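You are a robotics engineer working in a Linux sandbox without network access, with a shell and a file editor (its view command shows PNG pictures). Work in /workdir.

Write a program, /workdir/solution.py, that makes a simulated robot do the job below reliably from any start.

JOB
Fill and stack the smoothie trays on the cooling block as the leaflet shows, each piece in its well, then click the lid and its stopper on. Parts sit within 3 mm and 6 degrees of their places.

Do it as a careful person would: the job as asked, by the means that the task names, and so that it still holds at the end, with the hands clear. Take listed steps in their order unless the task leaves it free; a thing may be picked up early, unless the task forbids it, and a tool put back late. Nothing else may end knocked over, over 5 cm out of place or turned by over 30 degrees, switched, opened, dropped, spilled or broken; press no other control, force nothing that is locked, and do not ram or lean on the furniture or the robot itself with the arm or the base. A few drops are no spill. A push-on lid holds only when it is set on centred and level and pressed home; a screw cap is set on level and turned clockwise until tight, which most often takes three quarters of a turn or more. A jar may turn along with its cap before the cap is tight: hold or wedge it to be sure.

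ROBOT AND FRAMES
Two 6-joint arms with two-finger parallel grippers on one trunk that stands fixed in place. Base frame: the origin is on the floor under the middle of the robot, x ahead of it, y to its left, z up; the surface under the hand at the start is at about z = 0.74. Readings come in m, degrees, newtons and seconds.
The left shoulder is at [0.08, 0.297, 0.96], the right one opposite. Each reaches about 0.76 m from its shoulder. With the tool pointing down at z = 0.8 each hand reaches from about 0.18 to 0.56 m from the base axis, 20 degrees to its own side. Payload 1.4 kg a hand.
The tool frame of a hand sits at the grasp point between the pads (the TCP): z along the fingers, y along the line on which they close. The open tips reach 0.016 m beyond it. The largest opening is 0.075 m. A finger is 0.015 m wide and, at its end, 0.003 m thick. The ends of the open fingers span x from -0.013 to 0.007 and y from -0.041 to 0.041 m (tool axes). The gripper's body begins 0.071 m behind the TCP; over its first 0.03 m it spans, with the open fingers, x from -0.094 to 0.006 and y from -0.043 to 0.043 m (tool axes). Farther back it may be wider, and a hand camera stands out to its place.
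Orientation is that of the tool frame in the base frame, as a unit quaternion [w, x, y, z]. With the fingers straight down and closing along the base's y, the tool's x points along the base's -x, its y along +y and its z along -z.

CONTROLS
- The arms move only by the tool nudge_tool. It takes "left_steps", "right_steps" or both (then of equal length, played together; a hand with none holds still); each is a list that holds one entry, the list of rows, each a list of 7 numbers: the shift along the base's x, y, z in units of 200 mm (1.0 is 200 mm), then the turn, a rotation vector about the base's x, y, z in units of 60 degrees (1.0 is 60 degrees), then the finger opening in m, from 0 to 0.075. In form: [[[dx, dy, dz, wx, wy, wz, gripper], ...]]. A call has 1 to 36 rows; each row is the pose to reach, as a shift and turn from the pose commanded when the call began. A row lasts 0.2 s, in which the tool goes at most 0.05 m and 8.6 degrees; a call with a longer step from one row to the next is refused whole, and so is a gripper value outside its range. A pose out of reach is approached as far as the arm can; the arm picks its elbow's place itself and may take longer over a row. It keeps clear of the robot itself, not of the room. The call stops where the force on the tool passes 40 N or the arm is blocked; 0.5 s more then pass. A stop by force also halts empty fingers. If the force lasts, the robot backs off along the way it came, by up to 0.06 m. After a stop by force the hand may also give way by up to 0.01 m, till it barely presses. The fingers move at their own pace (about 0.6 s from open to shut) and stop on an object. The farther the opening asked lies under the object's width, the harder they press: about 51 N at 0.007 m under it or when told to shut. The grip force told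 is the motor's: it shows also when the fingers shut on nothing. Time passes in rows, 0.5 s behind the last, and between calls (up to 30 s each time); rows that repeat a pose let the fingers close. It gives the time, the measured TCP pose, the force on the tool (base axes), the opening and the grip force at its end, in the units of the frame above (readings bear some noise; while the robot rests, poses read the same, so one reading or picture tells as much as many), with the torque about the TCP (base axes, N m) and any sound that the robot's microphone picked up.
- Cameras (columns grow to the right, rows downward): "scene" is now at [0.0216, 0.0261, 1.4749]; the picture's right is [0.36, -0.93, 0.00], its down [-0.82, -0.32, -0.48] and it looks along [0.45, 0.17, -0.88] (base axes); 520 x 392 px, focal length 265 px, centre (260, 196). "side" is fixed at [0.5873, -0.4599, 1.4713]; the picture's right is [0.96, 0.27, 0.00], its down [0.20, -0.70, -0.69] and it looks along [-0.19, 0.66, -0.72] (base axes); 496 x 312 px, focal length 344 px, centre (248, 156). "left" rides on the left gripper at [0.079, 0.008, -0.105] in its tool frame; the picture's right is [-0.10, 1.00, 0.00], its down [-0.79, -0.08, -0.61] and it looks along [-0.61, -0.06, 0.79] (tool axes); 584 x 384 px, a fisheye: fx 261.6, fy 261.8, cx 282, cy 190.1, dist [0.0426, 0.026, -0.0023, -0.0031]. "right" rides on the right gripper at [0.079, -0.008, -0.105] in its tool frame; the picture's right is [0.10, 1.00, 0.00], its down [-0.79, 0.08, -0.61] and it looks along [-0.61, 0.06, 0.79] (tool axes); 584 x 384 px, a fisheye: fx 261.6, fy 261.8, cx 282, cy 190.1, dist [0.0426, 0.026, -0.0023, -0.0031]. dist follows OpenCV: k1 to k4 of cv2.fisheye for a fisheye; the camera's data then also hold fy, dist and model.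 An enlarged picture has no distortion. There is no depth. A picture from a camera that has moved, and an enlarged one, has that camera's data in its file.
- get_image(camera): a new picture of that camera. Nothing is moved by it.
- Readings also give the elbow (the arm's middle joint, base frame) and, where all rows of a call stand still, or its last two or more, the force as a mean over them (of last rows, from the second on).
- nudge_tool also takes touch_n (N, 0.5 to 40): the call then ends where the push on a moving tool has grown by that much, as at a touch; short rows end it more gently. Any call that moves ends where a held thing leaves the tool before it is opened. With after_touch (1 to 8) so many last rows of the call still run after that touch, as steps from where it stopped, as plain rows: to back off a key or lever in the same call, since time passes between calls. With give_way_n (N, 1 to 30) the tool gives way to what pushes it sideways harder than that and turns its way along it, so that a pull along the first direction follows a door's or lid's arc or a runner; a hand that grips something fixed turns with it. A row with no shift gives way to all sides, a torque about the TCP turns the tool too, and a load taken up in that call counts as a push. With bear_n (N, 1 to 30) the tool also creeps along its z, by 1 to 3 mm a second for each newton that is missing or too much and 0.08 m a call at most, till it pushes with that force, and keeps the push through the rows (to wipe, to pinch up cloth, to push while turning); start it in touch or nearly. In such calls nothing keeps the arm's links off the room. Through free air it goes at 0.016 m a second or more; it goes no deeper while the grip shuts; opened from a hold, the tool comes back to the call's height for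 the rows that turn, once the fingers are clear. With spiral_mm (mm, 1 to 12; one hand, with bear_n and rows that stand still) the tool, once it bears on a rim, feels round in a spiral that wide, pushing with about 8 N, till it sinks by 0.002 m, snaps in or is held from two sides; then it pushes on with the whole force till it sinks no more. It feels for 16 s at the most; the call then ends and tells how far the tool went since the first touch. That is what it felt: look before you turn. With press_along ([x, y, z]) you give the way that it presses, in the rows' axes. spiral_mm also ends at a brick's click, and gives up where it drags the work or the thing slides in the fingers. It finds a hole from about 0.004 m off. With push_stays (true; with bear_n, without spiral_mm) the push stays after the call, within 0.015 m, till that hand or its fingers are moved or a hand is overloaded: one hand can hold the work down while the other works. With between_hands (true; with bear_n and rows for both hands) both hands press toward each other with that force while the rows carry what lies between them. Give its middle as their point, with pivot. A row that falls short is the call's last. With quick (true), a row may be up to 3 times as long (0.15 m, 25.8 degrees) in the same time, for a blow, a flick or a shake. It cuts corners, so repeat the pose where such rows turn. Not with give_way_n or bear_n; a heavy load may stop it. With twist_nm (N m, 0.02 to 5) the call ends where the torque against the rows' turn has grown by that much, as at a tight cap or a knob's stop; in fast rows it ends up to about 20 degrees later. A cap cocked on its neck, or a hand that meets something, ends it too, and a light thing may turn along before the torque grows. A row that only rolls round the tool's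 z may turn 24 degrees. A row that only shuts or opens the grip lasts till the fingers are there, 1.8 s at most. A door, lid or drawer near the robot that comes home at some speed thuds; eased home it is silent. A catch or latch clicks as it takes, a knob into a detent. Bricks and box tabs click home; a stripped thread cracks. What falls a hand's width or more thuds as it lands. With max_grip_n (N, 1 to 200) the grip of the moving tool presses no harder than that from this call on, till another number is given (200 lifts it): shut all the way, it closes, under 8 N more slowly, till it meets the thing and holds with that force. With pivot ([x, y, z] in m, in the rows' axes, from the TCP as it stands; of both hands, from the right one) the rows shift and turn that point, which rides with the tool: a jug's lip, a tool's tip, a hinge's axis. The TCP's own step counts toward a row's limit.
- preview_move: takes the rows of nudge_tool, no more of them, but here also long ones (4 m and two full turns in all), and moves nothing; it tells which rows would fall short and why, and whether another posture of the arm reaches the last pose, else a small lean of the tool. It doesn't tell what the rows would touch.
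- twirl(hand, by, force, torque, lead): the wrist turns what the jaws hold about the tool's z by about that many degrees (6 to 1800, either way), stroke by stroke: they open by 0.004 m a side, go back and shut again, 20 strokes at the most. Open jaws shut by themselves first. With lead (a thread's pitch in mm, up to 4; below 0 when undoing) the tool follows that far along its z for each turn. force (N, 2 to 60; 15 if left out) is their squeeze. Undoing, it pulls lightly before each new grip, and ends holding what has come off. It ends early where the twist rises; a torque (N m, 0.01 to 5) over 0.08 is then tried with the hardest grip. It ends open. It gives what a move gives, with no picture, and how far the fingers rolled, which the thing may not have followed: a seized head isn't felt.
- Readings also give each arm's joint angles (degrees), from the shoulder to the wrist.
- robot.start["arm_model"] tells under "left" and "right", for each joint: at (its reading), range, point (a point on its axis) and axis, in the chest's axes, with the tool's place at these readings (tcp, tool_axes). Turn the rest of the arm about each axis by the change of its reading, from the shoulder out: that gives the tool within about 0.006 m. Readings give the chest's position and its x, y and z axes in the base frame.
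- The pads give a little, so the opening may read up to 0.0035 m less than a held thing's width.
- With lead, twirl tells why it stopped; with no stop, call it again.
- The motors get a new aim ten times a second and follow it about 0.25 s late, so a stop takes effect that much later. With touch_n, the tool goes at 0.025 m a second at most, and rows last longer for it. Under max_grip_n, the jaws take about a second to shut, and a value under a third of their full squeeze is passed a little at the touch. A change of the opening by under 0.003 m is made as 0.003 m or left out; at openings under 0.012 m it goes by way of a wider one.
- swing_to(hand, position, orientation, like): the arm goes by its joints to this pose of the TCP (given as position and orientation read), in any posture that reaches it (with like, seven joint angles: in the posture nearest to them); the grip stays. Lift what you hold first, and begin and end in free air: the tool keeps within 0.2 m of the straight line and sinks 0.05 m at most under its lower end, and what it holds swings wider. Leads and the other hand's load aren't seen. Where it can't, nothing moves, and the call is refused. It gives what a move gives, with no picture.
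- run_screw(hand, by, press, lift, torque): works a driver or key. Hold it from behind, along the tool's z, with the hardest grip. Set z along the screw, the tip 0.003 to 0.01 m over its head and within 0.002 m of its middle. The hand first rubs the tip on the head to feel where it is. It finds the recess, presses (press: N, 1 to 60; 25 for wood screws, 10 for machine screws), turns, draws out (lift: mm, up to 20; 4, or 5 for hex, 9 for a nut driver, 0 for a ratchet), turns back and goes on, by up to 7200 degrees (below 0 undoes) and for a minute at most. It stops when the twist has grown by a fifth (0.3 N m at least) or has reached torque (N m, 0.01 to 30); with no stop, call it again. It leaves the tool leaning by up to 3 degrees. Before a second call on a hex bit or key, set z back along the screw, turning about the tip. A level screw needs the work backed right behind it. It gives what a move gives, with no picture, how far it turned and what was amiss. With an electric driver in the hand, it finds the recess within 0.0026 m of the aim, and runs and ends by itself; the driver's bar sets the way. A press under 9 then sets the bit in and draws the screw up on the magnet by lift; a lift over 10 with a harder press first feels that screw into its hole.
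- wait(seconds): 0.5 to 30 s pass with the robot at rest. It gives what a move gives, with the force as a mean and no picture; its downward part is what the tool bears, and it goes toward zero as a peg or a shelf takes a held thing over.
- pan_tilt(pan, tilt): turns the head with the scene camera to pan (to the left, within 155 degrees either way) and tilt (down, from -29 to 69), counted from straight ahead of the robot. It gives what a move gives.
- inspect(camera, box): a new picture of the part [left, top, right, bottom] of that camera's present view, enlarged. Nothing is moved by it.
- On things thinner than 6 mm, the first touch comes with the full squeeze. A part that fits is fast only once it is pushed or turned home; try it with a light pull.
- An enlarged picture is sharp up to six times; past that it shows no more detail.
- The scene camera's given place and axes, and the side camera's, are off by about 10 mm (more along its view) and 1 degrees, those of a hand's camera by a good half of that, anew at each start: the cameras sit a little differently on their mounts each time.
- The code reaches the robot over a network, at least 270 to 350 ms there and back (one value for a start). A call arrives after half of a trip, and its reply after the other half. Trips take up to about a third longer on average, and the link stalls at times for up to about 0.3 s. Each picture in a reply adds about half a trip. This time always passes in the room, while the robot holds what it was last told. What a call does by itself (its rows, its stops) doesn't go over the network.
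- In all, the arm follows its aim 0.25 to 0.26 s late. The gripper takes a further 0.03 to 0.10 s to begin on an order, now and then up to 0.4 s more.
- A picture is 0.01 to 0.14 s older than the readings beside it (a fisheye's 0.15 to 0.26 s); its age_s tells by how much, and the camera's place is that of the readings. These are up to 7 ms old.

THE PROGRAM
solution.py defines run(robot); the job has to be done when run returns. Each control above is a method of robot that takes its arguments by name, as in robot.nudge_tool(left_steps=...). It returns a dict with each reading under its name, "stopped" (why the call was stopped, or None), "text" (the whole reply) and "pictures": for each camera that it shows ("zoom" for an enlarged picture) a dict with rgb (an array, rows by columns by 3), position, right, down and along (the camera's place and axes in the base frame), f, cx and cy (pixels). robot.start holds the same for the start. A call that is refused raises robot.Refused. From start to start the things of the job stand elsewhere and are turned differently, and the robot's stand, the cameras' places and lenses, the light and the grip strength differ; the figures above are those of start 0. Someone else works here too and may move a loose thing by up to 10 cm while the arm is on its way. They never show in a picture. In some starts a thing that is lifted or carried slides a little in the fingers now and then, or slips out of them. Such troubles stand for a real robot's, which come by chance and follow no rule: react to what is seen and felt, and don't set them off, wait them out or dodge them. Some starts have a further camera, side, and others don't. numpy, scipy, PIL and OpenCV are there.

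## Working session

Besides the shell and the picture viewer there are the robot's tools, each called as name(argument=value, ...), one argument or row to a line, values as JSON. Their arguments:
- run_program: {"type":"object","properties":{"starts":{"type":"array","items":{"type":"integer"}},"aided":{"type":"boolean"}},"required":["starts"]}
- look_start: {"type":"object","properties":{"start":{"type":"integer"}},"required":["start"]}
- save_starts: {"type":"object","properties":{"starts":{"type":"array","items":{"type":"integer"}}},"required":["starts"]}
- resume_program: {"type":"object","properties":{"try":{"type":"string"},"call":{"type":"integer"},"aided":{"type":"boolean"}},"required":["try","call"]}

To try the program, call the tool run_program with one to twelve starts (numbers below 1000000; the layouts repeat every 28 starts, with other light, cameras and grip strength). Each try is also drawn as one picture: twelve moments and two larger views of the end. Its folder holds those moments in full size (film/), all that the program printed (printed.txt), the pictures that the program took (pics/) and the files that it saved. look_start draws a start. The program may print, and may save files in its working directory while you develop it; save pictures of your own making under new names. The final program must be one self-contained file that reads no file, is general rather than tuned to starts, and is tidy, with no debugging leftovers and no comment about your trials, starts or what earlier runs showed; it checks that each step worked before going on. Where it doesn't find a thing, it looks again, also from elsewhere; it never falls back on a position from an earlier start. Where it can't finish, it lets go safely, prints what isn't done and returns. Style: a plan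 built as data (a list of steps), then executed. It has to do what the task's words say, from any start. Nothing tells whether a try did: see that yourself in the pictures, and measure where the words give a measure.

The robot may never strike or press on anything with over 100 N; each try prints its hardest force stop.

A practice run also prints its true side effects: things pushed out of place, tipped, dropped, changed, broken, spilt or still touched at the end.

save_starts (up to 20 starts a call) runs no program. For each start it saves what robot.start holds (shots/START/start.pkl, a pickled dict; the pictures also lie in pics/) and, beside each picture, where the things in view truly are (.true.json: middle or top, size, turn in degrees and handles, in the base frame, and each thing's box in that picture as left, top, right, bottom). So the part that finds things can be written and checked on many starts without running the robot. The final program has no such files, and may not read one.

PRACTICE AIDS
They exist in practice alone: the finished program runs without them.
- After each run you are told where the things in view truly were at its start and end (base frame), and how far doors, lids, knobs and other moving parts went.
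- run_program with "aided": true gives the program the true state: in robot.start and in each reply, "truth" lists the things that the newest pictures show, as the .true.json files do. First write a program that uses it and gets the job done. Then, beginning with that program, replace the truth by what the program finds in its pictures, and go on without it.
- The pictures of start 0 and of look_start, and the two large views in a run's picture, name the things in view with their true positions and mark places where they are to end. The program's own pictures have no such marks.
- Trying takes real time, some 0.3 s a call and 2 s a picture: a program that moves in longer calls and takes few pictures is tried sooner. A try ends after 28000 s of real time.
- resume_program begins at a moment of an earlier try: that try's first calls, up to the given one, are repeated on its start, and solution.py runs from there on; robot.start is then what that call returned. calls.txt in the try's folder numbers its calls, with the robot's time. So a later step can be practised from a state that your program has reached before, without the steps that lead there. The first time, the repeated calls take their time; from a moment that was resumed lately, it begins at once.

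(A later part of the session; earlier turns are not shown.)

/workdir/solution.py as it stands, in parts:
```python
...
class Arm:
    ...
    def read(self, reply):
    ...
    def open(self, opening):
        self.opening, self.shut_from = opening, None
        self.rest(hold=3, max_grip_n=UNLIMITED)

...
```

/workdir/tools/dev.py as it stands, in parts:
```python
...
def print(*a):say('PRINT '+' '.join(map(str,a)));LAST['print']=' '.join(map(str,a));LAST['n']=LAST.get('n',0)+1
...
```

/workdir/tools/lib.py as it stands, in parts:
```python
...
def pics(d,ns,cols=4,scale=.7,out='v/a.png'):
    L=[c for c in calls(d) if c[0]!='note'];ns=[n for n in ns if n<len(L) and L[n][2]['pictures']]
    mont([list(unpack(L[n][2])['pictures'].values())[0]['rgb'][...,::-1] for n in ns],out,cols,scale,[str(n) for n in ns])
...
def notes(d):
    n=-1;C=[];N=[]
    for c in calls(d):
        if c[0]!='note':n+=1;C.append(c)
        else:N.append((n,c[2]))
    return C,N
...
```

```bash
cd /workdir; tools/r <<'E' | cut -c1-260
from t19 import *
d='058_start482';C,N=notes(d)
ns=[n for n in range(60,145) if C[n][0]=='inspect' and C[n][1]['camera']=='left'];print(ns)
pics(d,ns[-6:],cols=3,scale=.8)
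for n in (0,67,90,128):
    print(n,[(t['name'],np.round(t['centre'],3).tolist(),t['yaw'],t['tilt']) for t in C[n][2].get('truth') or [] if 'tray' in t['name']])
d='057_start482';C,N=notes(d)
for n,k in N:
    if n<150 and k.get('msg','').startswith(('approach','shut')):print(n,k['msg'],C[n][2].get('left_position'))
E
```

```text
[71, 94, 112, 132, 140, 143]
0 [('yellow freezer tray', [0.453, 0.503, 0.768], -90.0, 0), ('green freezer tray', [0.417, 0.315, 0.768], 0.0, 0), ('pink freezer tray', [0.293, 0.504, 0.768], -90.0, 0)]
67 [('yellow freezer tray', [0.453, 0.503, 0.768], -90.0, 0), ('green freezer tray', [0.417, 0.315, 0.768], 0.0, 0), ('pink freezer tray', [0.293, 0.504, 0.768], -90.0, 0)]
90 [('yellow freezer tray', [0.451, 0.503, 0.768], -91.0, 0), ('green freezer tray', [0.417, 0.315, 0.768], 0.0, 0), ('pink freezer tray', [0.326, 0.489, 0.768], -91.0, 0)]
128 [('yellow freezer tray', [0.453, 0.503, 0.768], -91.0, 0), ('green freezer tray', [0.417, 0.315, 0.768], 0.0, 0), ('pink freezer tray', [0.328, 0.489, 0.768], -91.0, 0)]
68 approach left yellow tray at [459.2 502.4 786.7] yaw 89 tilt 0.3 cost 0.5 w 0.003 lean 0 on 0.1 None
75 shut gap 2.5 force 60.0 [0.3908, 0.5111, 0.783]
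112 approach left date at [383.4 -15.6 758.2] yaw -167 tilt 0.0 cost 1.0 w 0.0199 lean 7 on 0.5 None
118 shut gap 19.2 force 3.4 [0.3817, -0.0211, 0.7714]
147 approach left date at [277.5 -46.9 758.3] yaw 159 tilt 0.0 cost 1.2 w 0.0199 lean 8 on 0.6 None
```

View /workdir/v/a.png

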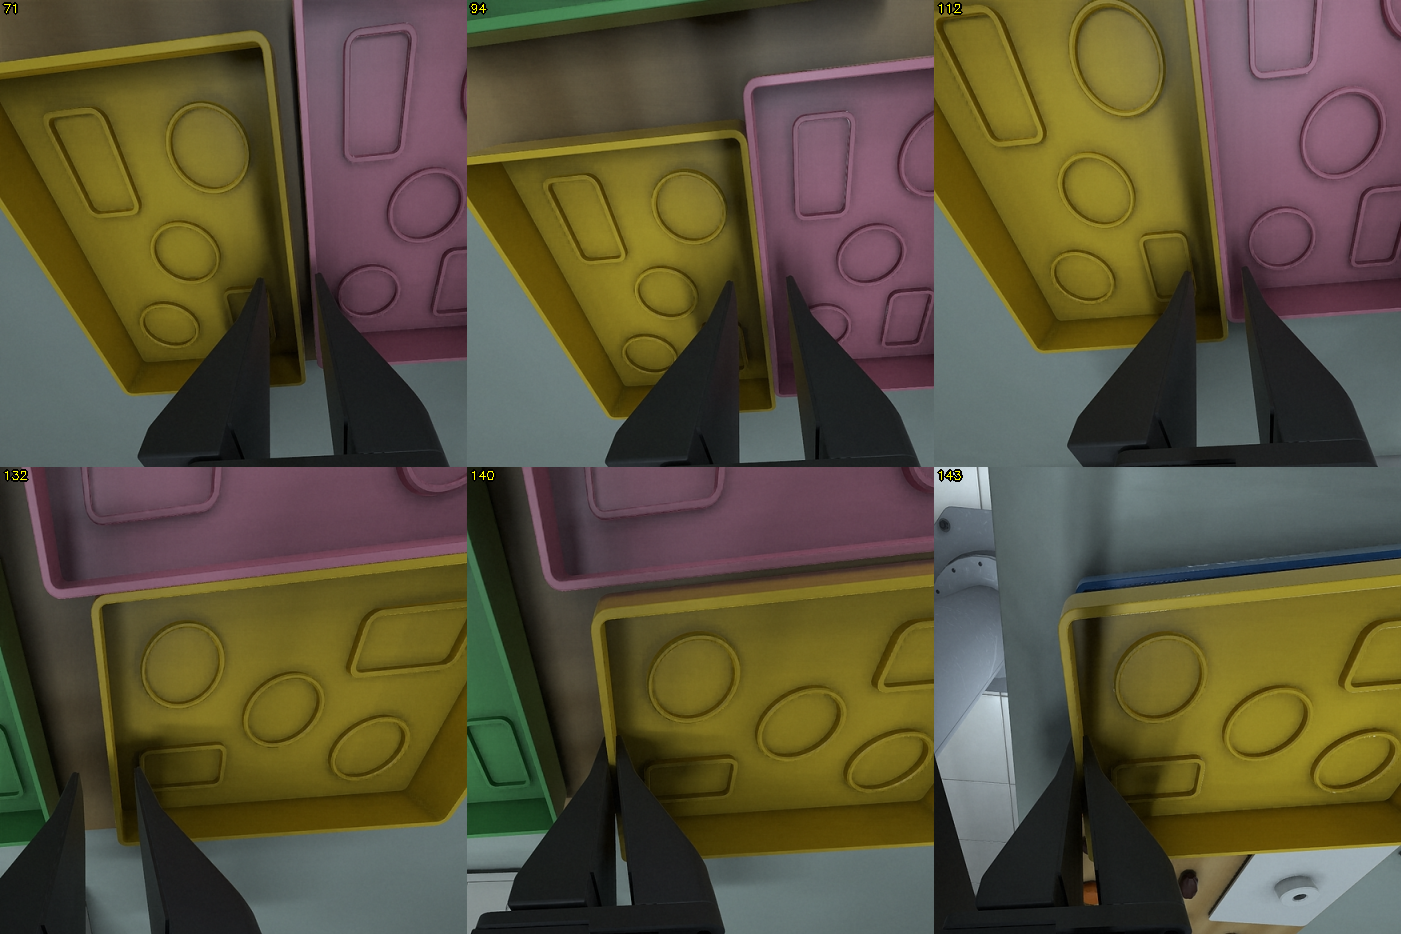

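```bash
cd /workdir; ls tools; cat tools/grade.py; ls runs | tail -3; ls runs/058_start547 runs/058_start547/film; ls runs/058_start547/pics | wc -l;  ls runs/058_start547/pics | sed -n '1,6p'; sed -n '1,3p;300,303p' runs/058_start547/calls.txt | cut -c1-200
```

```text
build.py
col.py
dev.py
e1.py
e2.py
e3.py
e4.py
e5.py
e6.py
e7.py
e8.py
ed.py
grade.py
kin0.py
lib.py
lint.py
mont.py
r
rec.py
summ.py
t1.py
t10.py
t11.py
t12.py
t13.py
t14.py
t15.py
t16.py
t17.py
t18.py
t19.py
t2.py
t20.py
t21.py
t22.py
t23.py
t24.py
t25.py
t26.py
t27.py
t28.py
t29.py
t3.py
t30.py
t31.py
t32.py
t33.py
t34.py
t4.py
t40.py
t41.py
t42.py
t43.py
t44.py
t45.py
t46.py
t47.py
t5.py
t6.py
t7.py
t8.py
t9.py
v0.py
x1.py
x10.py
x11.py
x12.py
x2.py
x3.py
x4.py
x5.py
x6.py
x7.py
x8.py
x9.py
from lib import *
import re,os
def grade(d,verbose=True):
    C,N=notes(d);M=[(n,k['msg']) for n,k in N if 'msg' in k];seen={};fl={}
    for c in C:
        T=c[2].get('truth') or []
        for t in T:
            if t['size'][0]>.15 or 'stopper' in t['name']:fl[t['name'].split()[0] if 'lid' not in t['name'] else 'lid']=t
        for tr in TRAYS:
            t=[t for t in T if t['name'].startswith(tr.split()[0])]
            if not t:continue
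            P=level(t[0]['centre'],t[0]['yaw']*DEG)
            for wl,kind in FILLINGS[tr].items():
                for p in T:
                    l=transform(inv(P),p['centre'])-[*WELLS[wl],-.001 if kind=='banana' else -.003]
                    if kind in p['name'] and norm(l)<.012:seen[tr,wl]=(norm(l)*1e3,abs((p['yaw']-t[0]['yaw']+90)%180-90)*(kind not in ROUND),min(p['tilt'],180-p['tilt']))
    S=np.array(list(seen.values())).reshape(-1,3);last=[c[2] for c in C if 'time_s' in c[2]][-1]
    ch=['cooling','yellow','green','pink','lid','vent'];rel=' '.join(''.join(f'{v:+.0f}' for v in (np.subtract(fl[b]['centre'],fl[a]['centre'])*1e3-[0,0,z])) for a,b,z in zip(ch,ch[1:],(28,31,31,25,16)) if a in fl and b in fl)
    V={}
    for n,k in N:
        if k.get('who')=='sits':V[tuple((k['seat'][:3,3]/.02).round())]=dif(k['pose'],k['seat'])*[1,1,1,0,0,k['kind'] not in ROUND]
    V=np.array(list(V.values())).reshape(-1,6)
    print(f"{d} calls {len(C)} t {last['time_s']:.0f} snaps {sum('snap' in str(c[2].get('heard')) for c in C)} thuds {[n for n,c in enumerate(C) if 'thud' in str(c[2].get('heard'))]}"+(f" | true {len(S)} off {np.median(S[:,0]):.1f}/{S[:,0].max():.1f} yaw {S[:,1].max():.0f} tilt {S[:,2].max():.0f} | {rel}" if len(S) else '')+(f" | seen {norm(V[:,:3],axis=1).max():.1f}mm {abs(V[:,5]).max():.1f}deg" if len(V) else ''))
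    P=[(n,m[6:]) for n,m in M if m.startswith('PRINT')];D={}
    for n,m in P:
        m=re.sub(r'the (left|right) arm did not get there: (stopped in row \d+ )?|; the commanded pose.*|the | tray| in the| yaw.*|\.\d\b','',m)
        if 'harness' in m or 'All steps' in m:continue
        m=m[:80] if 'Traceback' not in m and 'File' not in m else m[-400:]
        D.setdefault(m,[]).append(n)
    if verbose:
        for m,v in D.items():print('   ',v[0],m,f'x{len(v)}..{v[-1]}' if len(v)>1 else '')
if __name__=='__main__':
    for r in sys.argv[1:]:
        for d in sorted(glob.glob(f'runs/{r}*'),key=lambda s:int(s.split('start')[1])):os.system(f'rm -rf {d}/pics');grade(d[5:])
058_start549
058_start550
058_start551
runs/058_start547:
calls.pkl
calls.txt
film
film.png
printed.txt
solution.py

runs/058_start547/film:
00_0s.png
01_51s.png
02_100s.png
03_208s.png
04_328s.png
05_511s.png
06_717s.png
07_887s.png
08_1093s.png
09_1500s.png
10_1853s.png
11_2191s.png
0
1 1.3 s pan_tilt
2 1.6 s get_image
3 3.5 s nudge_tool
300 553.2 s nudge_tool
301 554.7 s nudge_tool
302 556.1 s nudge_tool
303 558.8 s nudge_toolls: cannot access 'runs/058_start547/pics': No such file or directory
ls: cannot access 'runs/058_start547/pics': No such file or directory
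```

```bash
cd /workdir; df -h /workdir | tail -1; cmp solution.py solution_059.py && python3 -c "import ast;ast.parse(open('solution.py').read());print('ok')"
```

```text
/dev/vda        252G  7.4G   74G  10% /
ok
```

run_program(
  starts=[1400,2801,4202,5603,7004,8405,9806,11207,12608,14009,15410,16811],
)

```text
start 1400: the program ran to its end; ended at 1754 s after 938 calls; force stops 0; side effects: none; picture: runs/059_start1400/film.png
truly, at the start (base frame, m): cooling block middle [0.481, 0.289, 0.755], turned 6.0 degrees; yellow freezer tray middle [0.525, 0.67, 0.768], turned -90.0 degrees; banana round middle [0.382, -0.036, 0.76], turned 10.0 degrees; banana round middle [0.379, 0.022, 0.76], turned 13.0 degrees; banana round middle [0.433, 0.181, 0.75], turned 22.0 degrees; large date middle [0.577, -0.119, 0.758], turned -48.0 degrees; large date middle [0.435, 0.077, 0.758], turned 0.0 degrees; green freezer tray middle [0.49, 0.482, 0.768], turned 0.0 degrees; banana round middle [0.373, 0.18, 0.75], turned 97.0 degrees; dried apricot middle [0.275, -0.037, 0.752], turned -99.0 degrees; banana round middle [0.326, -0.09, 0.76], turned -16.0 degrees; brazil nut middle [0.433, 0.032, 0.758], turned 80.0 degrees; brazil nut middle [0.445, -0.025, 0.758], turned -106.0 degrees; pink freezer tray middle [0.365, 0.67, 0.768], turned -90.0 degrees; dried apricot middle [0.285, 0.185, 0.748], turned -95.0 degrees; banana round middle [0.326, -0.034, 0.76], turned -11.0 degrees
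truly, at the end (base frame, m): cooling block middle [0.481, 0.289, 0.755], turned 6.0 degrees; yellow freezer tray middle [0.481, 0.289, 0.783], turned -174.0 degrees; banana round middle [0.425, 0.309, 0.813], turned -68.0 degrees; banana round middle [0.534, 0.27, 0.782], turned 75.0 degrees; banana round middle [0.48, 0.289, 0.782], turned 168.0 degrees; large date middle [0.433, 0.255, 0.842], turned 6.0 degrees; large date middle [0.526, 0.323, 0.78], turned 7.0 degrees; green freezer tray middle [0.48, 0.288, 0.814], turned 6.0 degrees; banana round middle [0.425, 0.31, 0.782], turned 150.0 degrees; dried apricot middle [0.423, 0.309, 0.842], turned -157.0 degrees; banana round middle [0.478, 0.286, 0.844], turned -24.0 degrees; brazil nut middle [0.526, 0.322, 0.811], turned -174.0 degrees; brazil nut middle [0.434, 0.254, 0.811], turned 6.0 degrees; pink freezer tray middle [0.479, 0.288, 0.845], turned -174.0 degrees; dried apricot middle [0.479, 0.288, 0.811], turned 31.0 degrees; banana round middle [0.533, 0.268, 0.813], turned 65.0 degrees
All steps are done.

start 2801: the program ran to its end; ended at 2033 s after 1114 calls; force stops 0; side effects: none; picture: runs/059_start2801/film.png
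truly, at the start (base frame, m): cooling block middle [0.485, 0.276, 0.755], turned -94.0 degrees; yellow freezer tray middle [0.58, 0.669, 0.768], turned -119.0 degrees; banana round middle [0.382, -0.037, 0.76], turned 10.0 degrees; banana round middle [0.436, -0.035, 0.76], turned -153.0 degrees; banana round middle [0.343, 0.076, 0.76], turned 33.0 degrees; large date middle [0.434, 0.02, 0.758], turned -8.0 degrees; large date middle [0.435, 0.077, 0.758], turned 0.0 degrees; green freezer tray middle [0.484, 0.479, 0.768], turned 2.0 degrees; banana round middle [0.382, 0.132, 0.76], turned 11.0 degrees; dried apricot middle [0.35, 0.023, 0.758], turned 163.0 degrees; banana round middle [0.326, -0.09, 0.76], turned -16.0 degrees; brazil nut middle [0.435, -0.09, 0.758], turned -1.0 degrees; brazil nut middle [0.618, -0.125, 0.754], turned 131.0 degrees; pink freezer tray middle [0.352, 0.704, 0.768], turned -78.0 degrees; dried apricot middle [0.276, 0.079, 0.753], turned 5.0 degrees; banana round middle [0.326, -0.034, 0.76], turned -11.0 degrees
truly, at the end (base frame, m): cooling block middle [0.485, 0.276, 0.755], turned -94.0 degrees; yellow freezer tray middle [0.484, 0.276, 0.783], turned -94.0 degrees; banana round middle [0.516, 0.325, 0.813], turned 76.0 degrees; banana round middle [0.516, 0.326, 0.782], turned -95.0 degrees; banana round middle [0.454, 0.226, 0.782], turned 111.0 degrees; large date middle [0.509, 0.224, 0.78], turned -94.0 degrees; large date middle [0.458, 0.327, 0.78], turned 86.0 degrees; green freezer tray middle [0.484, 0.275, 0.814], turned -94.0 degrees; banana round middle [0.485, 0.276, 0.782], turned 26.0 degrees; dried apricot middle [0.452, 0.225, 0.842], turned -160.0 degrees; banana round middle [0.482, 0.275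, 0.844], turned -148.0 degrees; brazil nut middle [0.509, 0.224, 0.811], turned -94.0 degrees; brazil nut middle [0.458, 0.328, 0.811], turned -95.0 degrees; pink freezer tray middle [0.483, 0.275, 0.845], turned -94.0 degrees; dried apricot middle [0.515, 0.324, 0.842], turned 157.0 degrees; banana round middle [0.452, 0.225, 0.813], turned 46.0 degrees
nut in the green tray (long 2): the nut is no longer where it was
nut in the green tray (long 2): the nut does not look as it did
nut in the green tray (long 2): the nut does not look as it did
nut in the green tray (long 2): the nut does not look as it did
nut in the green tray (long 2): the nut does not look as it did
nut in the green tray (long 2): the nut is no longer where it was
nut in the green tray (long 2): the nut is no longer where it was
nut in the green tray (long 2): the nut does not look as it did
nut in the green tray (long 2): the nut does not look as it did
nut in the green tray (long 2): the nut does not look as it did
nut in the green tray (long 2): the nut does not look as it did
nut in the green tray (long 2): the nut does not look as it did
nut in the green tray (long 2): the nut does not look as it did
nut in the green tray (long 2): the fingers did not close on the nut
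nut in the green tray (long 2): the fingers did not close on the nut
All steps are done.

start 4202: the program ran to its end; ended at 2181 s after 1135 calls; force stops 0; side effects: none; picture: runs/059_start4202/film.png
truly, at the start (base frame, m): cooling block middle [0.48, 0.179, 0.755], turned -89.0 degrees; yellow freezer tray middle [0.575, 0.57, 0.768], turned -90.0 degrees; banana round middle [0.432, -0.136, 0.76], turned 10.0 degrees; banana round middle [0.429, -0.078, 0.76], turned 13.0 degrees; banana round middle [0.432, -0.021, 0.76], turned 11.0 degrees; large date middle [0.325, -0.136, 0.748], turned -89.0 degrees; large date middle [0.483, -0.126, 0.758], turned 104.0 degrees; green freezer tray middle [0.393, 0.363, 0.768], turned -8.0 degrees; banana round middle [0.324, 0.071, 0.75], turned -22.0 degrees; dried apricot middle [0.377, -0.08, 0.758], turned -10.0 degrees; banana round middle [0.343, -0.207, 0.76], turned 114.0 degrees; brazil nut middle [0.485, -0.189, 0.758], turned -1.0 degrees; brazil nut middle [0.603, -0.209, 0.758], turned 152.0 degrees; pink freezer tray middle [0.415, 0.57, 0.768], turned -90.0 degrees; dried apricot middle [0.323, -0.003, 0.752], turned 67.0 degrees; banana round middle [0.426, 0.043, 0.76], turned 2.0 degrees
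truly, at the end (base frame, m): cooling block middle [0.479, 0.179, 0.755], turned -89.0 degrees; yellow freezer tray middle [0.479, 0.179, 0.783], turned -90.0 degrees; banana round middle [0.503, 0.23, 0.813], turned 64.0 degrees; banana round middle [0.449, 0.127, 0.813], turned 41.0 degrees; banana round middle [0.505, 0.232, 0.782], turned 61.0 degrees; large date middle [0.447, 0.228, 0.842], turned 90.0 degrees; large date middle [0.507, 0.128, 0.78], turned -89.0 degrees; green freezer tray middle [0.478, 0.178, 0.814], turned -90.0 degrees; banana round middle [0.452, 0.126, 0.782], turned 7.0 degrees; dried apricot middle [0.503, 0.23, 0.842], turned 20.0 degrees; banana round middle [0.476, 0.178, 0.844], turned 169.0 degrees; brazil nut middle [0.449, 0.229, 0.811], turned -89.0 degrees; brazil nut middle [0.507, 0.129, 0.811], turned 92.0 degrees; pink freezer tray middle [0.477, 0.178, 0.845], turned 90.0 degrees; dried apricot middle [0.477, 0.177, 0.811], turned -135.0 degrees; banana round middle [0.478, 0.178, 0.782], turned 36.0 degrees
All steps are done.

start 5603: the program ran to its end; ended at 1987 s after 1065 calls; force stops 0; side effects: none; picture: runs/059_start5603/film.png
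truly, at the start (base frame, m): cooling block middle [0.449, 0.176, 0.755], turned 176.0 degrees; yellow freezer tray middle [0.564, 0.562, 0.768], turned 164.0 degrees; banana round middle [0.382, -0.137, 0.76], turned 10.0 degrees; banana round middle [0.272, -0.096, 0.755], turned 158.0 degrees; banana round middle [0.382, -0.022, 0.76], turned 11.0 degrees; large date middle [0.434, -0.08, 0.758], turned -8.0 degrees; large date middle [0.435, -0.023, 0.758], turned 0.0 degrees; green freezer tray middle [0.49, 0.382, 0.768], turned 0.0 degrees; banana round middle [0.382, 0.032, 0.76], turned 11.0 degrees; dried apricot middle [0.327, -0.081, 0.758], turned -10.0 degrees; banana round middle [0.297, -0.184, 0.76], turned -11.0 degrees; brazil nut middle [0.435, -0.19, 0.758], turned -1.0 degrees; brazil nut middle [0.436, -0.138, 0.758], turned 1.0 degrees; pink freezer tray middle [0.325, 0.633, 0.768], turned -81.0 degrees; dried apricot middle [0.324, -0.024, 0.758], turned -18.0 degrees; banana round middle [0.326, -0.134, 0.76], turned -11.0 degrees
truly, at the end (base frame, m): cooling block middle [0.449, 0.176, 0.755], turned 176.0 degrees; yellow freezer tray middle [0.448, 0.177, 0.783], turned 176.0 degrees; banana round middle [0.498, 0.148, 0.813], turned -11.0 degrees; banana round middle [0.447, 0.179, 0.844], turned -78.0 degrees; banana round middle [0.498, 0.146, 0.782], turned 128.0 degrees; large date middle [0.498, 0.203, 0.842], turned -4.0 degrees; large date middle [0.5, 0.203, 0.78], turned -4.0 degrees; green freezer tray middle [0.447, 0.178, 0.814], turned -4.0 degrees; banana round middle [0.448, 0.176, 0.782], turned 63.0 degrees; dried apricot middle [0.496, 0.148, 0.842], turned -131.0 degrees; banana round middle [0.397, 0.209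, 0.813], turned -31.0 degrees; brazil nut middle [0.501, 0.204, 0.811], turned -5.0 degrees; brazil nut middle [0.396, 0.153, 0.811], turned -4.0 degrees; pink freezer tray middle [0.447, 0.178, 0.845], turned 176.0 degrees; dried apricot middle [0.397, 0.21, 0.842], turned -29.0 degrees; banana round middle [0.398, 0.208, 0.782], turned -2.0 degrees
yellow tray on the block: the left arm did not get there: stopped in row 9 (left hand): the held thing left the tool; the commanded pose is now the measured one
lid on the pink tray: the lid did not click
All steps are done.

start 7004: the program ran to its end; ended at 2151 s after 1154 calls; force stops 0; side effects: none; picture: runs/059_start7004/film.png
truly, at the start (base frame, m): cooling block middle [0.511, 0.139, 0.755], turned -29.0 degrees; yellow freezer tray middle [0.619, 0.513, 0.768], turned 74.0 degrees; banana round middle [0.432, -0.187, 0.76], turned 10.0 degrees; banana round middle [0.429, -0.129, 0.76], turned 13.0 degrees; banana round middle [0.432, -0.072, 0.76], turned 11.0 degrees; large date middle [0.484, -0.13, 0.758], turned -8.0 degrees; large date middle [0.485, -0.073, 0.758], turned 0.0 degrees; green freezer tray middle [0.54, 0.332, 0.768], turned 0.0 degrees; banana round middle [0.432, -0.018, 0.76], turned 11.0 degrees; dried apricot middle [0.377, -0.131, 0.758], turned -10.0 degrees; banana round middle [0.325, -0.254, 0.755], turned -100.0 degrees; brazil nut middle [0.485, -0.24, 0.758], turned -1.0 degrees; brazil nut middle [0.539, -0.249, 0.758], turned 44.0 degrees; pink freezer tray middle [0.377, 0.515, 0.768], turned -99.0 degrees; dried apricot middle [0.355, -0.068, 0.758], turned 161.0 degrees; banana round middle [0.489, -0.182, 0.76], turned -96.0 degrees
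truly, at the end (base frame, m): cooling block middle [0.511, 0.139, 0.755], turned -29.0 degrees; yellow freezer tray middle [0.51, 0.139, 0.783], turned -29.0 degrees; banana round middle [0.541, 0.09, 0.813], turned 87.0 degrees; banana round middle [0.543, 0.091, 0.782], turned -28.0 degrees; banana round middle [0.479, 0.188, 0.782], turned 51.0 degrees; large date middle [0.451, 0.138, 0.842], turned -31.0 degrees; large date middle [0.453, 0.138, 0.78], turned -30.0 degrees; green freezer tray middle [0.509, 0.139, 0.814], turned -29.0 degrees; banana round middle [0.51, 0.14, 0.782], turned 46.0 degrees; dried apricot middle [0.478, 0.189, 0.842], turned 107.0 degrees; banana round middle [0.477, 0.188, 0.813], turned 22.0 degrees; brazil nut middle [0.567, 0.14, 0.811], turned -29.0 degrees; brazil nut middle [0.451, 0.139, 0.811], turned -29.0 degrees; pink freezer tray middle [0.508, 0.139, 0.845], turned 150.0 degrees; dried apricot middle [0.51, 0.14, 0.811], turned -169.0 degrees; banana round middle [0.509, 0.138, 0.844], turned -33.0 degrees
All steps are done.

start 8405: the program ran to its end; ended at 1713 s after 948 calls; force stops 0; side effects: none; picture: runs/059_start8405/film.png
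truly, at the start (base frame, m): cooling block middle [0.511, 0.287, 0.755], turned -179.0 degrees; yellow freezer tray middle [0.636, 0.669, 0.768], turned -121.0 degrees; banana round middle [0.432, -0.037, 0.76], turned 10.0 degrees; banana round middle [0.429, 0.021, 0.76], turned 13.0 degrees; banana round middle [0.432, 0.078, 0.76], turned 11.0 degrees; large date middle [0.489, 0.004, 0.758], turned -170.0 degrees; large date middle [0.537, -0.066, 0.758], turned 115.0 degrees; green freezer tray middle [0.531, 0.441, 0.768], turned -8.0 degrees; banana round middle [0.432, 0.132, 0.76], turned 11.0 degrees; dried apricot middle [0.327, 0.02, 0.753], turned 120.0 degrees; banana round middle [0.323, -0.118, 0.755], turned 36.0 degrees; brazil nut middle [0.485, -0.09, 0.758], turned -1.0 degrees; brazil nut middle [0.486, -0.038, 0.758], turned 1.0 degrees; pink freezer tray middle [0.432, 0.673, 0.768], turned 109.0 degrees; dried apricot middle [0.374, 0.076, 0.758], turned -18.0 degrees; banana round middle [0.376, -0.034, 0.76], turned -11.0 degrees
truly, at the end (base frame, m): cooling block middle [0.511, 0.288, 0.755], turned -179.0 degrees; yellow freezer tray middle [0.51, 0.287, 0.783], turned -179.0 degrees; banana round middle [0.457, 0.313, 0.813], turned 116.0 degrees; banana round middle [0.562, 0.261, 0.813], turned 56.0 degrees; banana round middle [0.457, 0.313, 0.782], turned 43.0 degrees; large date middle [0.558, 0.317, 0.842], turned -180.0 degrees; large date middle [0.458, 0.257, 0.842], turned -180.0 degrees; green freezer tray middle [0.509, 0.287, 0.814], turned 1.0 degrees; banana round middle [0.51, 0.287, 0.782], turned 17.0 degrees; dried apricot middle [0.456, 0.312, 0.842], turned 74.0 degrees; banana round middle [0.509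, 0.284, 0.844], turned 176.0 degrees; brazil nut middle [0.558, 0.316, 0.811], turned 2.0 degrees; brazil nut middle [0.458, 0.258, 0.811], turned -1.0 degrees; pink freezer tray middle [0.509, 0.286, 0.845], turned 1.0 degrees; dried apricot middle [0.511, 0.287, 0.811], turned -67.0 degrees; banana round middle [0.562, 0.26, 0.782], turned -32.0 degrees
date in the pink tray (long 1): the date did not get down into its well
stopper on the lid: the fingers did not get round the stopper
All steps are done.

start 9806: the program ran to its end; ended at 1547 s after 841 calls; force stops 0; side effects: none; picture: runs/059_start9806/film.png
truly, at the start (base frame, m): cooling block middle [0.339, 0.123, 0.755], turned -170.0 degrees; yellow freezer tray middle [0.452, 0.503, 0.768], turned -90.0 degrees; banana round middle [0.332, -0.186, 0.76], turned 10.0 degrees; banana round middle [0.421, -0.257, 0.76], turned -120.0 degrees; banana round middle [0.332, -0.071, 0.76], turned 11.0 degrees; large date middle [0.278, -0.05, 0.758], turned 160.0 degrees; large date middle [0.38, -0.103, 0.758], turned -79.0 degrees; green freezer tray middle [0.417, 0.315, 0.768], turned 0.0 degrees; banana round middle [0.332, -0.018, 0.76], turned 11.0 degrees; dried apricot middle [0.277, -0.131, 0.758], turned -10.0 degrees; banana round middle [0.276, -0.24, 0.76], turned -16.0 degrees; brazil nut middle [0.332, -0.26, 0.758], turned 116.0 degrees; brazil nut middle [0.386, -0.188, 0.758], turned 1.0 degrees; pink freezer tray middle [0.292, 0.504, 0.768], turned -90.0 degrees; dried apricot middle [0.222, -0.105, 0.751], turned 56.0 degrees; banana round middle [0.276, -0.184, 0.76], turned -11.0 degrees
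truly, at the end (base frame, m): cooling block middle [0.339, 0.123, 0.755], turned -170.0 degrees; yellow freezer tray middle [0.338, 0.122, 0.783], turned -171.0 degrees; banana round middle [0.282, 0.139, 0.813], turned 62.0 degrees; banana round middle [0.337, 0.12, 0.844], turned -55.0 degrees; banana round middle [0.283, 0.14, 0.782], turned 121.0 degrees; large date middle [0.293, 0.085, 0.78], turned -170.0 degrees; large date middle [0.382, 0.157, 0.842], turned 11.0 degrees; green freezer tray middle [0.338, 0.121, 0.814], turned 9.0 degrees; banana round middle [0.337, 0.123, 0.782], turned -52.0 degrees; dried apricot middle [0.338, 0.121, 0.811], turned 68.0 degrees; banana round middle [0.394, 0.102, 0.813], turned -32.0 degrees; brazil nut middle [0.293, 0.085, 0.811], turned -171.0 degrees; brazil nut middle [0.381, 0.159, 0.811], turned 10.0 degrees; pink freezer tray middle [0.338, 0.121, 0.845], turned -171.0 degrees; dried apricot middle [0.284, 0.138, 0.842], turned -17.0 degrees; banana round middle [0.394, 0.104, 0.782], turned 16.0 degrees
lid on the pink tray: the lid did not click
All steps are done.

start 11207: the program ran to its end; ended at 2208 s after 1100 calls; force stops 0; side effects: none; picture: runs/059_start11207/film.png
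truly, at the start (base frame, m): cooling block middle [0.534, 0.237, 0.755], turned -83.0 degrees; yellow freezer tray middle [0.616, 0.614, 0.768], turned 155.0 degrees; banana round middle [0.432, -0.086, 0.76], turned 10.0 degrees; banana round middle [0.455, -0.031, 0.76], turned 54.0 degrees; banana round middle [0.432, 0.029, 0.76], turned 11.0 degrees; large date middle [0.361, 0.033, 0.758], turned 25.0 degrees; large date middle [0.641, -0.165, 0.758], turned 102.0 degrees; green freezer tray middle [0.54, 0.432, 0.768], turned 0.0 degrees; banana round middle [0.428, 0.114, 0.76], turned -84.0 degrees; dried apricot middle [0.377, -0.03, 0.758], turned -10.0 degrees; banana round middle [0.376, -0.14, 0.76], turned -16.0 degrees; brazil nut middle [0.557, -0.121, 0.758], turned -97.0 degrees; brazil nut middle [0.319, -0.144, 0.749], turned -59.0 degrees; pink freezer tray middle [0.415, 0.62, 0.768], turned -90.0 degrees; dried apricot middle [0.504, -0.147, 0.758], turned -133.0 degrees; banana round middle [0.5, 0.023, 0.76], turned 89.0 degrees
truly, at the end (base frame, m): cooling block middle [0.533, 0.238, 0.755], turned -82.0 degrees; yellow freezer tray middle [0.532, 0.238, 0.783], turned 98.0 degrees; banana round middle [0.51, 0.182, 0.813], turned 51.0 degrees; banana round middle [0.55, 0.294, 0.813], turned 99.0 degrees; banana round middle [0.551, 0.293, 0.782], turned 52.0 degrees; large date middle [0.568, 0.191, 0.78], turned 96.0 degrees; large date middle [0.566, 0.192, 0.842], turned -83.0 degrees; green freezer tray middle [0.531, 0.239, 0.814], turned -82.0 degrees; banana round middle [0.53, 0.238, 0.782], turned -13.0 degrees; dried apricot middle [0.51, 0.183, 0.842], turned 46.0 degrees; banana round middle [0.53, 0.238, 0.844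], turned 24.0 degrees; brazil nut middle [0.496, 0.285, 0.811], turned -83.0 degrees; brazil nut middle [0.567, 0.194, 0.811], turned 98.0 degrees; pink freezer tray middle [0.53, 0.239, 0.845], turned -83.0 degrees; dried apricot middle [0.551, 0.295, 0.842], turned -61.0 degrees; banana round middle [0.51, 0.182, 0.782], turned 153.0 degrees
nut in the green tray (long 1): the fingers did not get round the nut
All steps are done.

start 12608: the program ran to its end; ended at 1767 s after 916 calls; force stops 0; side effects: none; picture: runs/059_start12608/film.png
truly, at the start (base frame, m): cooling block middle [0.426, 0.282, 0.755], turned 100.0 degrees; yellow freezer tray middle [0.475, 0.67, 0.768], turned -90.0 degrees; banana round middle [0.332, -0.037, 0.76], turned 10.0 degrees; banana round middle [0.329, 0.021, 0.76], turned 13.0 degrees; banana round middle [0.332, 0.078, 0.76], turned 11.0 degrees; large date middle [0.384, 0.02, 0.758], turned -8.0 degrees; large date middle [0.385, 0.077, 0.758], turned 0.0 degrees; green freezer tray middle [0.332, 0.494, 0.768], turned 0.0 degrees; banana round middle [0.332, 0.132, 0.76], turned 11.0 degrees; dried apricot middle [0.277, 0.019, 0.758], turned -10.0 degrees; banana round middle [0.438, -0.083, 0.76], turned 79.0 degrees; brazil nut middle [0.385, -0.09, 0.758], turned -1.0 degrees; brazil nut middle [0.386, -0.038, 0.758], turned 1.0 degrees; pink freezer tray middle [0.297, 0.706, 0.768], turned -72.0 degrees; dried apricot middle [0.225, 0.063, 0.753], turned 84.0 degrees; banana round middle [0.214, -0.037, 0.755], turned 39.0 degrees
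truly, at the end (base frame, m): cooling block middle [0.426, 0.282, 0.755], turned 100.0 degrees; yellow freezer tray middle [0.425, 0.283, 0.783], turned -80.0 degrees; banana round middle [0.441, 0.338, 0.813], turned 67.0 degrees; banana round middle [0.442, 0.337, 0.782], turned 48.0 degrees; banana round middle [0.407, 0.227, 0.782], turned 51.0 degrees; large date middle [0.461, 0.239, 0.842], turned -80.0 degrees; large date middle [0.461, 0.238, 0.78], turned -80.0 degrees; green freezer tray middle [0.424, 0.283, 0.814], turned -80.0 degrees; banana round middle [0.424, 0.283, 0.782], turned 23.0 degrees; dried apricot middle [0.44, 0.34, 0.842], turned 27.0 degrees; banana round middle [0.422, 0.284, 0.844], turned 101.0 degrees; brazil nut middle [0.388, 0.328, 0.811], turned -81.0 degrees; brazil nut middle [0.461, 0.239, 0.811], turned -80.0 degrees; pink freezer tray middle [0.424, 0.284, 0.845], turned 100.0 degrees; dried apricot middle [0.405, 0.227, 0.842], turned 31.0 degrees; banana round middle [0.405, 0.227, 0.813], turned -5.0 degrees
All steps are done.

start 14009: the program ran to its end; ended at 2234 s after 1201 calls; force stops 0; side effects: none; picture: runs/059_start14009/film.png
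truly, at the start (base frame, m): cooling block middle [0.553, 0.241, 0.755], turned -97.0 degrees; yellow freezer tray middle [0.575, 0.62, 0.768], turned -90.0 degrees; banana round middle [0.432, -0.087, 0.76], turned 10.0 degrees; banana round middle [0.429, -0.029, 0.76], turned 13.0 degrees; banana round middle [0.384, 0.131, 0.75], turned -9.0 degrees; large date middle [0.484, -0.03, 0.758], turned -8.0 degrees; large date middle [0.485, 0.027, 0.758], turned 0.0 degrees; green freezer tray middle [0.54, 0.432, 0.768], turned 0.0 degrees; banana round middle [0.432, 0.082, 0.76], turned 11.0 degrees; dried apricot middle [0.409, 0.02, 0.758], turned 174.0 degrees; banana round middle [0.336, -0.143, 0.76], turned -4.0 degrees; brazil nut middle [0.516, -0.141, 0.758], turned -146.0 degrees; brazil nut middle [0.486, -0.088, 0.758], turned 1.0 degrees; pink freezer tray middle [0.415, 0.62, 0.768], turned -90.0 degrees; dried apricot middle [0.345, 0.03, 0.758], turned -142.0 degrees; banana round middle [0.376, -0.084, 0.76], turned -11.0 degrees
truly, at the end (base frame, m): cooling block middle [0.555, 0.241, 0.755], turned -97.0 degrees; yellow freezer tray middle [0.559, 0.235, 0.787], turned -92.0 degrees; banana round middle [0.528, 0.186, 0.818], turned 55.0 degrees; banana round middle [0.586, 0.286, 0.785], turned 46.0 degrees; banana round middle [0.529, 0.184, 0.787], turned 84.0 degrees; large date middle [0.584, 0.188, 0.848], turned 90.0 degrees; large date middle [0.531, 0.288, 0.844], turned 88.0 degrees; green freezer tray middle [0.558, 0.236, 0.818], turned -92.0 degrees; banana round middle [0.559, 0.234, 0.786], turned 43.0 degrees; dried apricot middle [0.528, 0.188, 0.847], turned -161.0 degrees; banana round middle [0.557, 0.237, 0.848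], turned 43.0 degrees; brazil nut middle [0.53, 0.285, 0.813], turned -91.0 degrees; brazil nut middle [0.582, 0.185, 0.817], turned 88.0 degrees; pink freezer tray middle [0.557, 0.237, 0.849], turned -92.0 degrees; dried apricot middle [0.584, 0.29, 0.845], turned -86.0 degrees; banana round middle [0.584, 0.285, 0.816], turned 57.0 degrees
date in the pink tray (long 2): the pink tray does not look as it did
All steps are done.

start 15410: the program ran to its end; ended at 2045 s after 1047 calls; force stops 0; side effects: none; picture: runs/059_start15410/film.png
truly, at the start (base frame, m): cooling block middle [0.432, 0.194, 0.755], turned -6.0 degrees; yellow freezer tray middle [0.469, 0.563, 0.768], turned -91.0 degrees; banana round middle [0.211, -0.183, 0.755], turned -103.0 degrees; banana round middle [0.329, -0.079, 0.76], turned 13.0 degrees; banana round middle [0.332, -0.022, 0.76], turned 11.0 degrees; large date middle [0.446, -0.19, 0.758], turned 173.0 degrees; large date middle [0.385, -0.023, 0.758], turned 0.0 degrees; green freezer tray middle [0.43, 0.376, 0.768], turned -1.0 degrees; banana round middle [0.332, 0.032, 0.76], turned 11.0 degrees; dried apricot middle [0.277, -0.081, 0.758], turned -10.0 degrees; banana round middle [0.306, -0.193, 0.76], turned -130.0 degrees; brazil nut middle [0.225, -0.125, 0.748], turned -88.0 degrees; brazil nut middle [0.387, -0.17, 0.758], turned 173.0 degrees; pink freezer tray middle [0.263, 0.449, 0.768], turned -92.0 degrees; dried apricot middle [0.274, -0.024, 0.758], turned -18.0 degrees; banana round middle [0.386, -0.072, 0.76], turned 48.0 degrees
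truly, at the end (base frame, m): cooling block middle [0.432, 0.194, 0.755], turned -6.0 degrees; yellow freezer tray middle [0.431, 0.194, 0.783], turned 174.0 degrees; banana round middle [0.431, 0.193, 0.844], turned -102.0 degrees; banana round middle [0.382, 0.226, 0.813], turned 112.0 degrees; banana round middle [0.382, 0.227, 0.782], turned 101.0 degrees; large date middle [0.484, 0.217, 0.842], turned 174.0 degrees; large date middle [0.38, 0.171, 0.78], turned -5.0 degrees; green freezer tray middle [0.431, 0.193, 0.814], turned -6.0 degrees; banana round middle [0.432, 0.194, 0.782], turned 70.0 degrees; dried apricot middle [0.48, 0.161, 0.842], turned 31.0 degrees; banana round middle [0.48, 0.161, 0.813], turned -129.0 degrees; brazil nut middle [0.378, 0.171, 0.811], turned 174.0 degrees; brazil nut middle [0.483, 0.217, 0.811], turned 174.0 degrees; pink freezer tray middle [0.43, 0.193, 0.845], turned 174.0 degrees; dried apricot middle [0.382, 0.226, 0.842], turned -135.0 degrees; banana round middle [0.481, 0.163, 0.782], turned 130.0 degrees
All steps are done.

start 16811: the program ran to its end; ended at 2373 s after 1193 calls; force stops 0; side effects: none; picture: runs/059_start16811/film.png
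truly, at the start (base frame, m): cooling block middle [0.488, 0.183, 0.755], turned 99.0 degrees; yellow freezer tray middle [0.624, 0.566, 0.768], turned -90.0 degrees; banana round middle [0.482, -0.137, 0.76], turned 10.0 degrees; banana round middle [0.479, -0.079, 0.76], turned 13.0 degrees; banana round middle [0.595, -0.167, 0.76], turned 177.0 degrees; large date middle [0.534, -0.08, 0.758], turned -8.0 degrees; large date middle [0.535, -0.023, 0.758], turned 0.0 degrees; green freezer tray middle [0.484, 0.385, 0.768], turned 1.0 degrees; banana round middle [0.482, 0.032, 0.76], turned 11.0 degrees; dried apricot middle [0.48, -0.024, 0.758], turned -170.0 degrees; banana round middle [0.372, -0.154, 0.755], turned 91.0 degrees; brazil nut middle [0.698, -0.223, 0.758], turned 62.0 degrees; brazil nut middle [0.432, -0.188, 0.758], turned 100.0 degrees; pink freezer tray middle [0.464, 0.566, 0.768], turned -90.0 degrees; dried apricot middle [0.424, -0.024, 0.758], turned -18.0 degrees; banana round middle [0.426, -0.134, 0.76], turned -11.0 degrees
truly, at the end (base frame, m): cooling block middle [0.488, 0.183, 0.755], turned 99.0 degrees; yellow freezer tray middle [0.487, 0.183, 0.783], turned -81.0 degrees; banana round middle [0.504, 0.239, 0.813], turned 62.0 degrees; banana round middle [0.469, 0.129, 0.782], turned 44.0 degrees; banana round middle [0.484, 0.184, 0.844], turned -112.0 degrees; large date middle [0.521, 0.14, 0.842], turned 100.0 degrees; large date middle [0.523, 0.14, 0.78], turned -79.0 degrees; green freezer tray middle [0.486, 0.184, 0.814], turned -81.0 degrees; banana round middle [0.486, 0.184, 0.782], turned 34.0 degrees; dried apricot middle [0.467, 0.129, 0.842], turned -162.0 degrees; banana round middle [0.467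, 0.129, 0.813], turned -2.0 degrees; brazil nut middle [0.448, 0.229, 0.811], turned 99.0 degrees; brazil nut middle [0.523, 0.141, 0.811], turned 99.0 degrees; pink freezer tray middle [0.486, 0.185, 0.845], turned -81.0 degrees; dried apricot middle [0.505, 0.239, 0.842], turned 12.0 degrees; banana round middle [0.507, 0.239, 0.782], turned 64.0 degrees
banana in the green tray (round 1): the fingers did not close on the banana
All steps are done.
```

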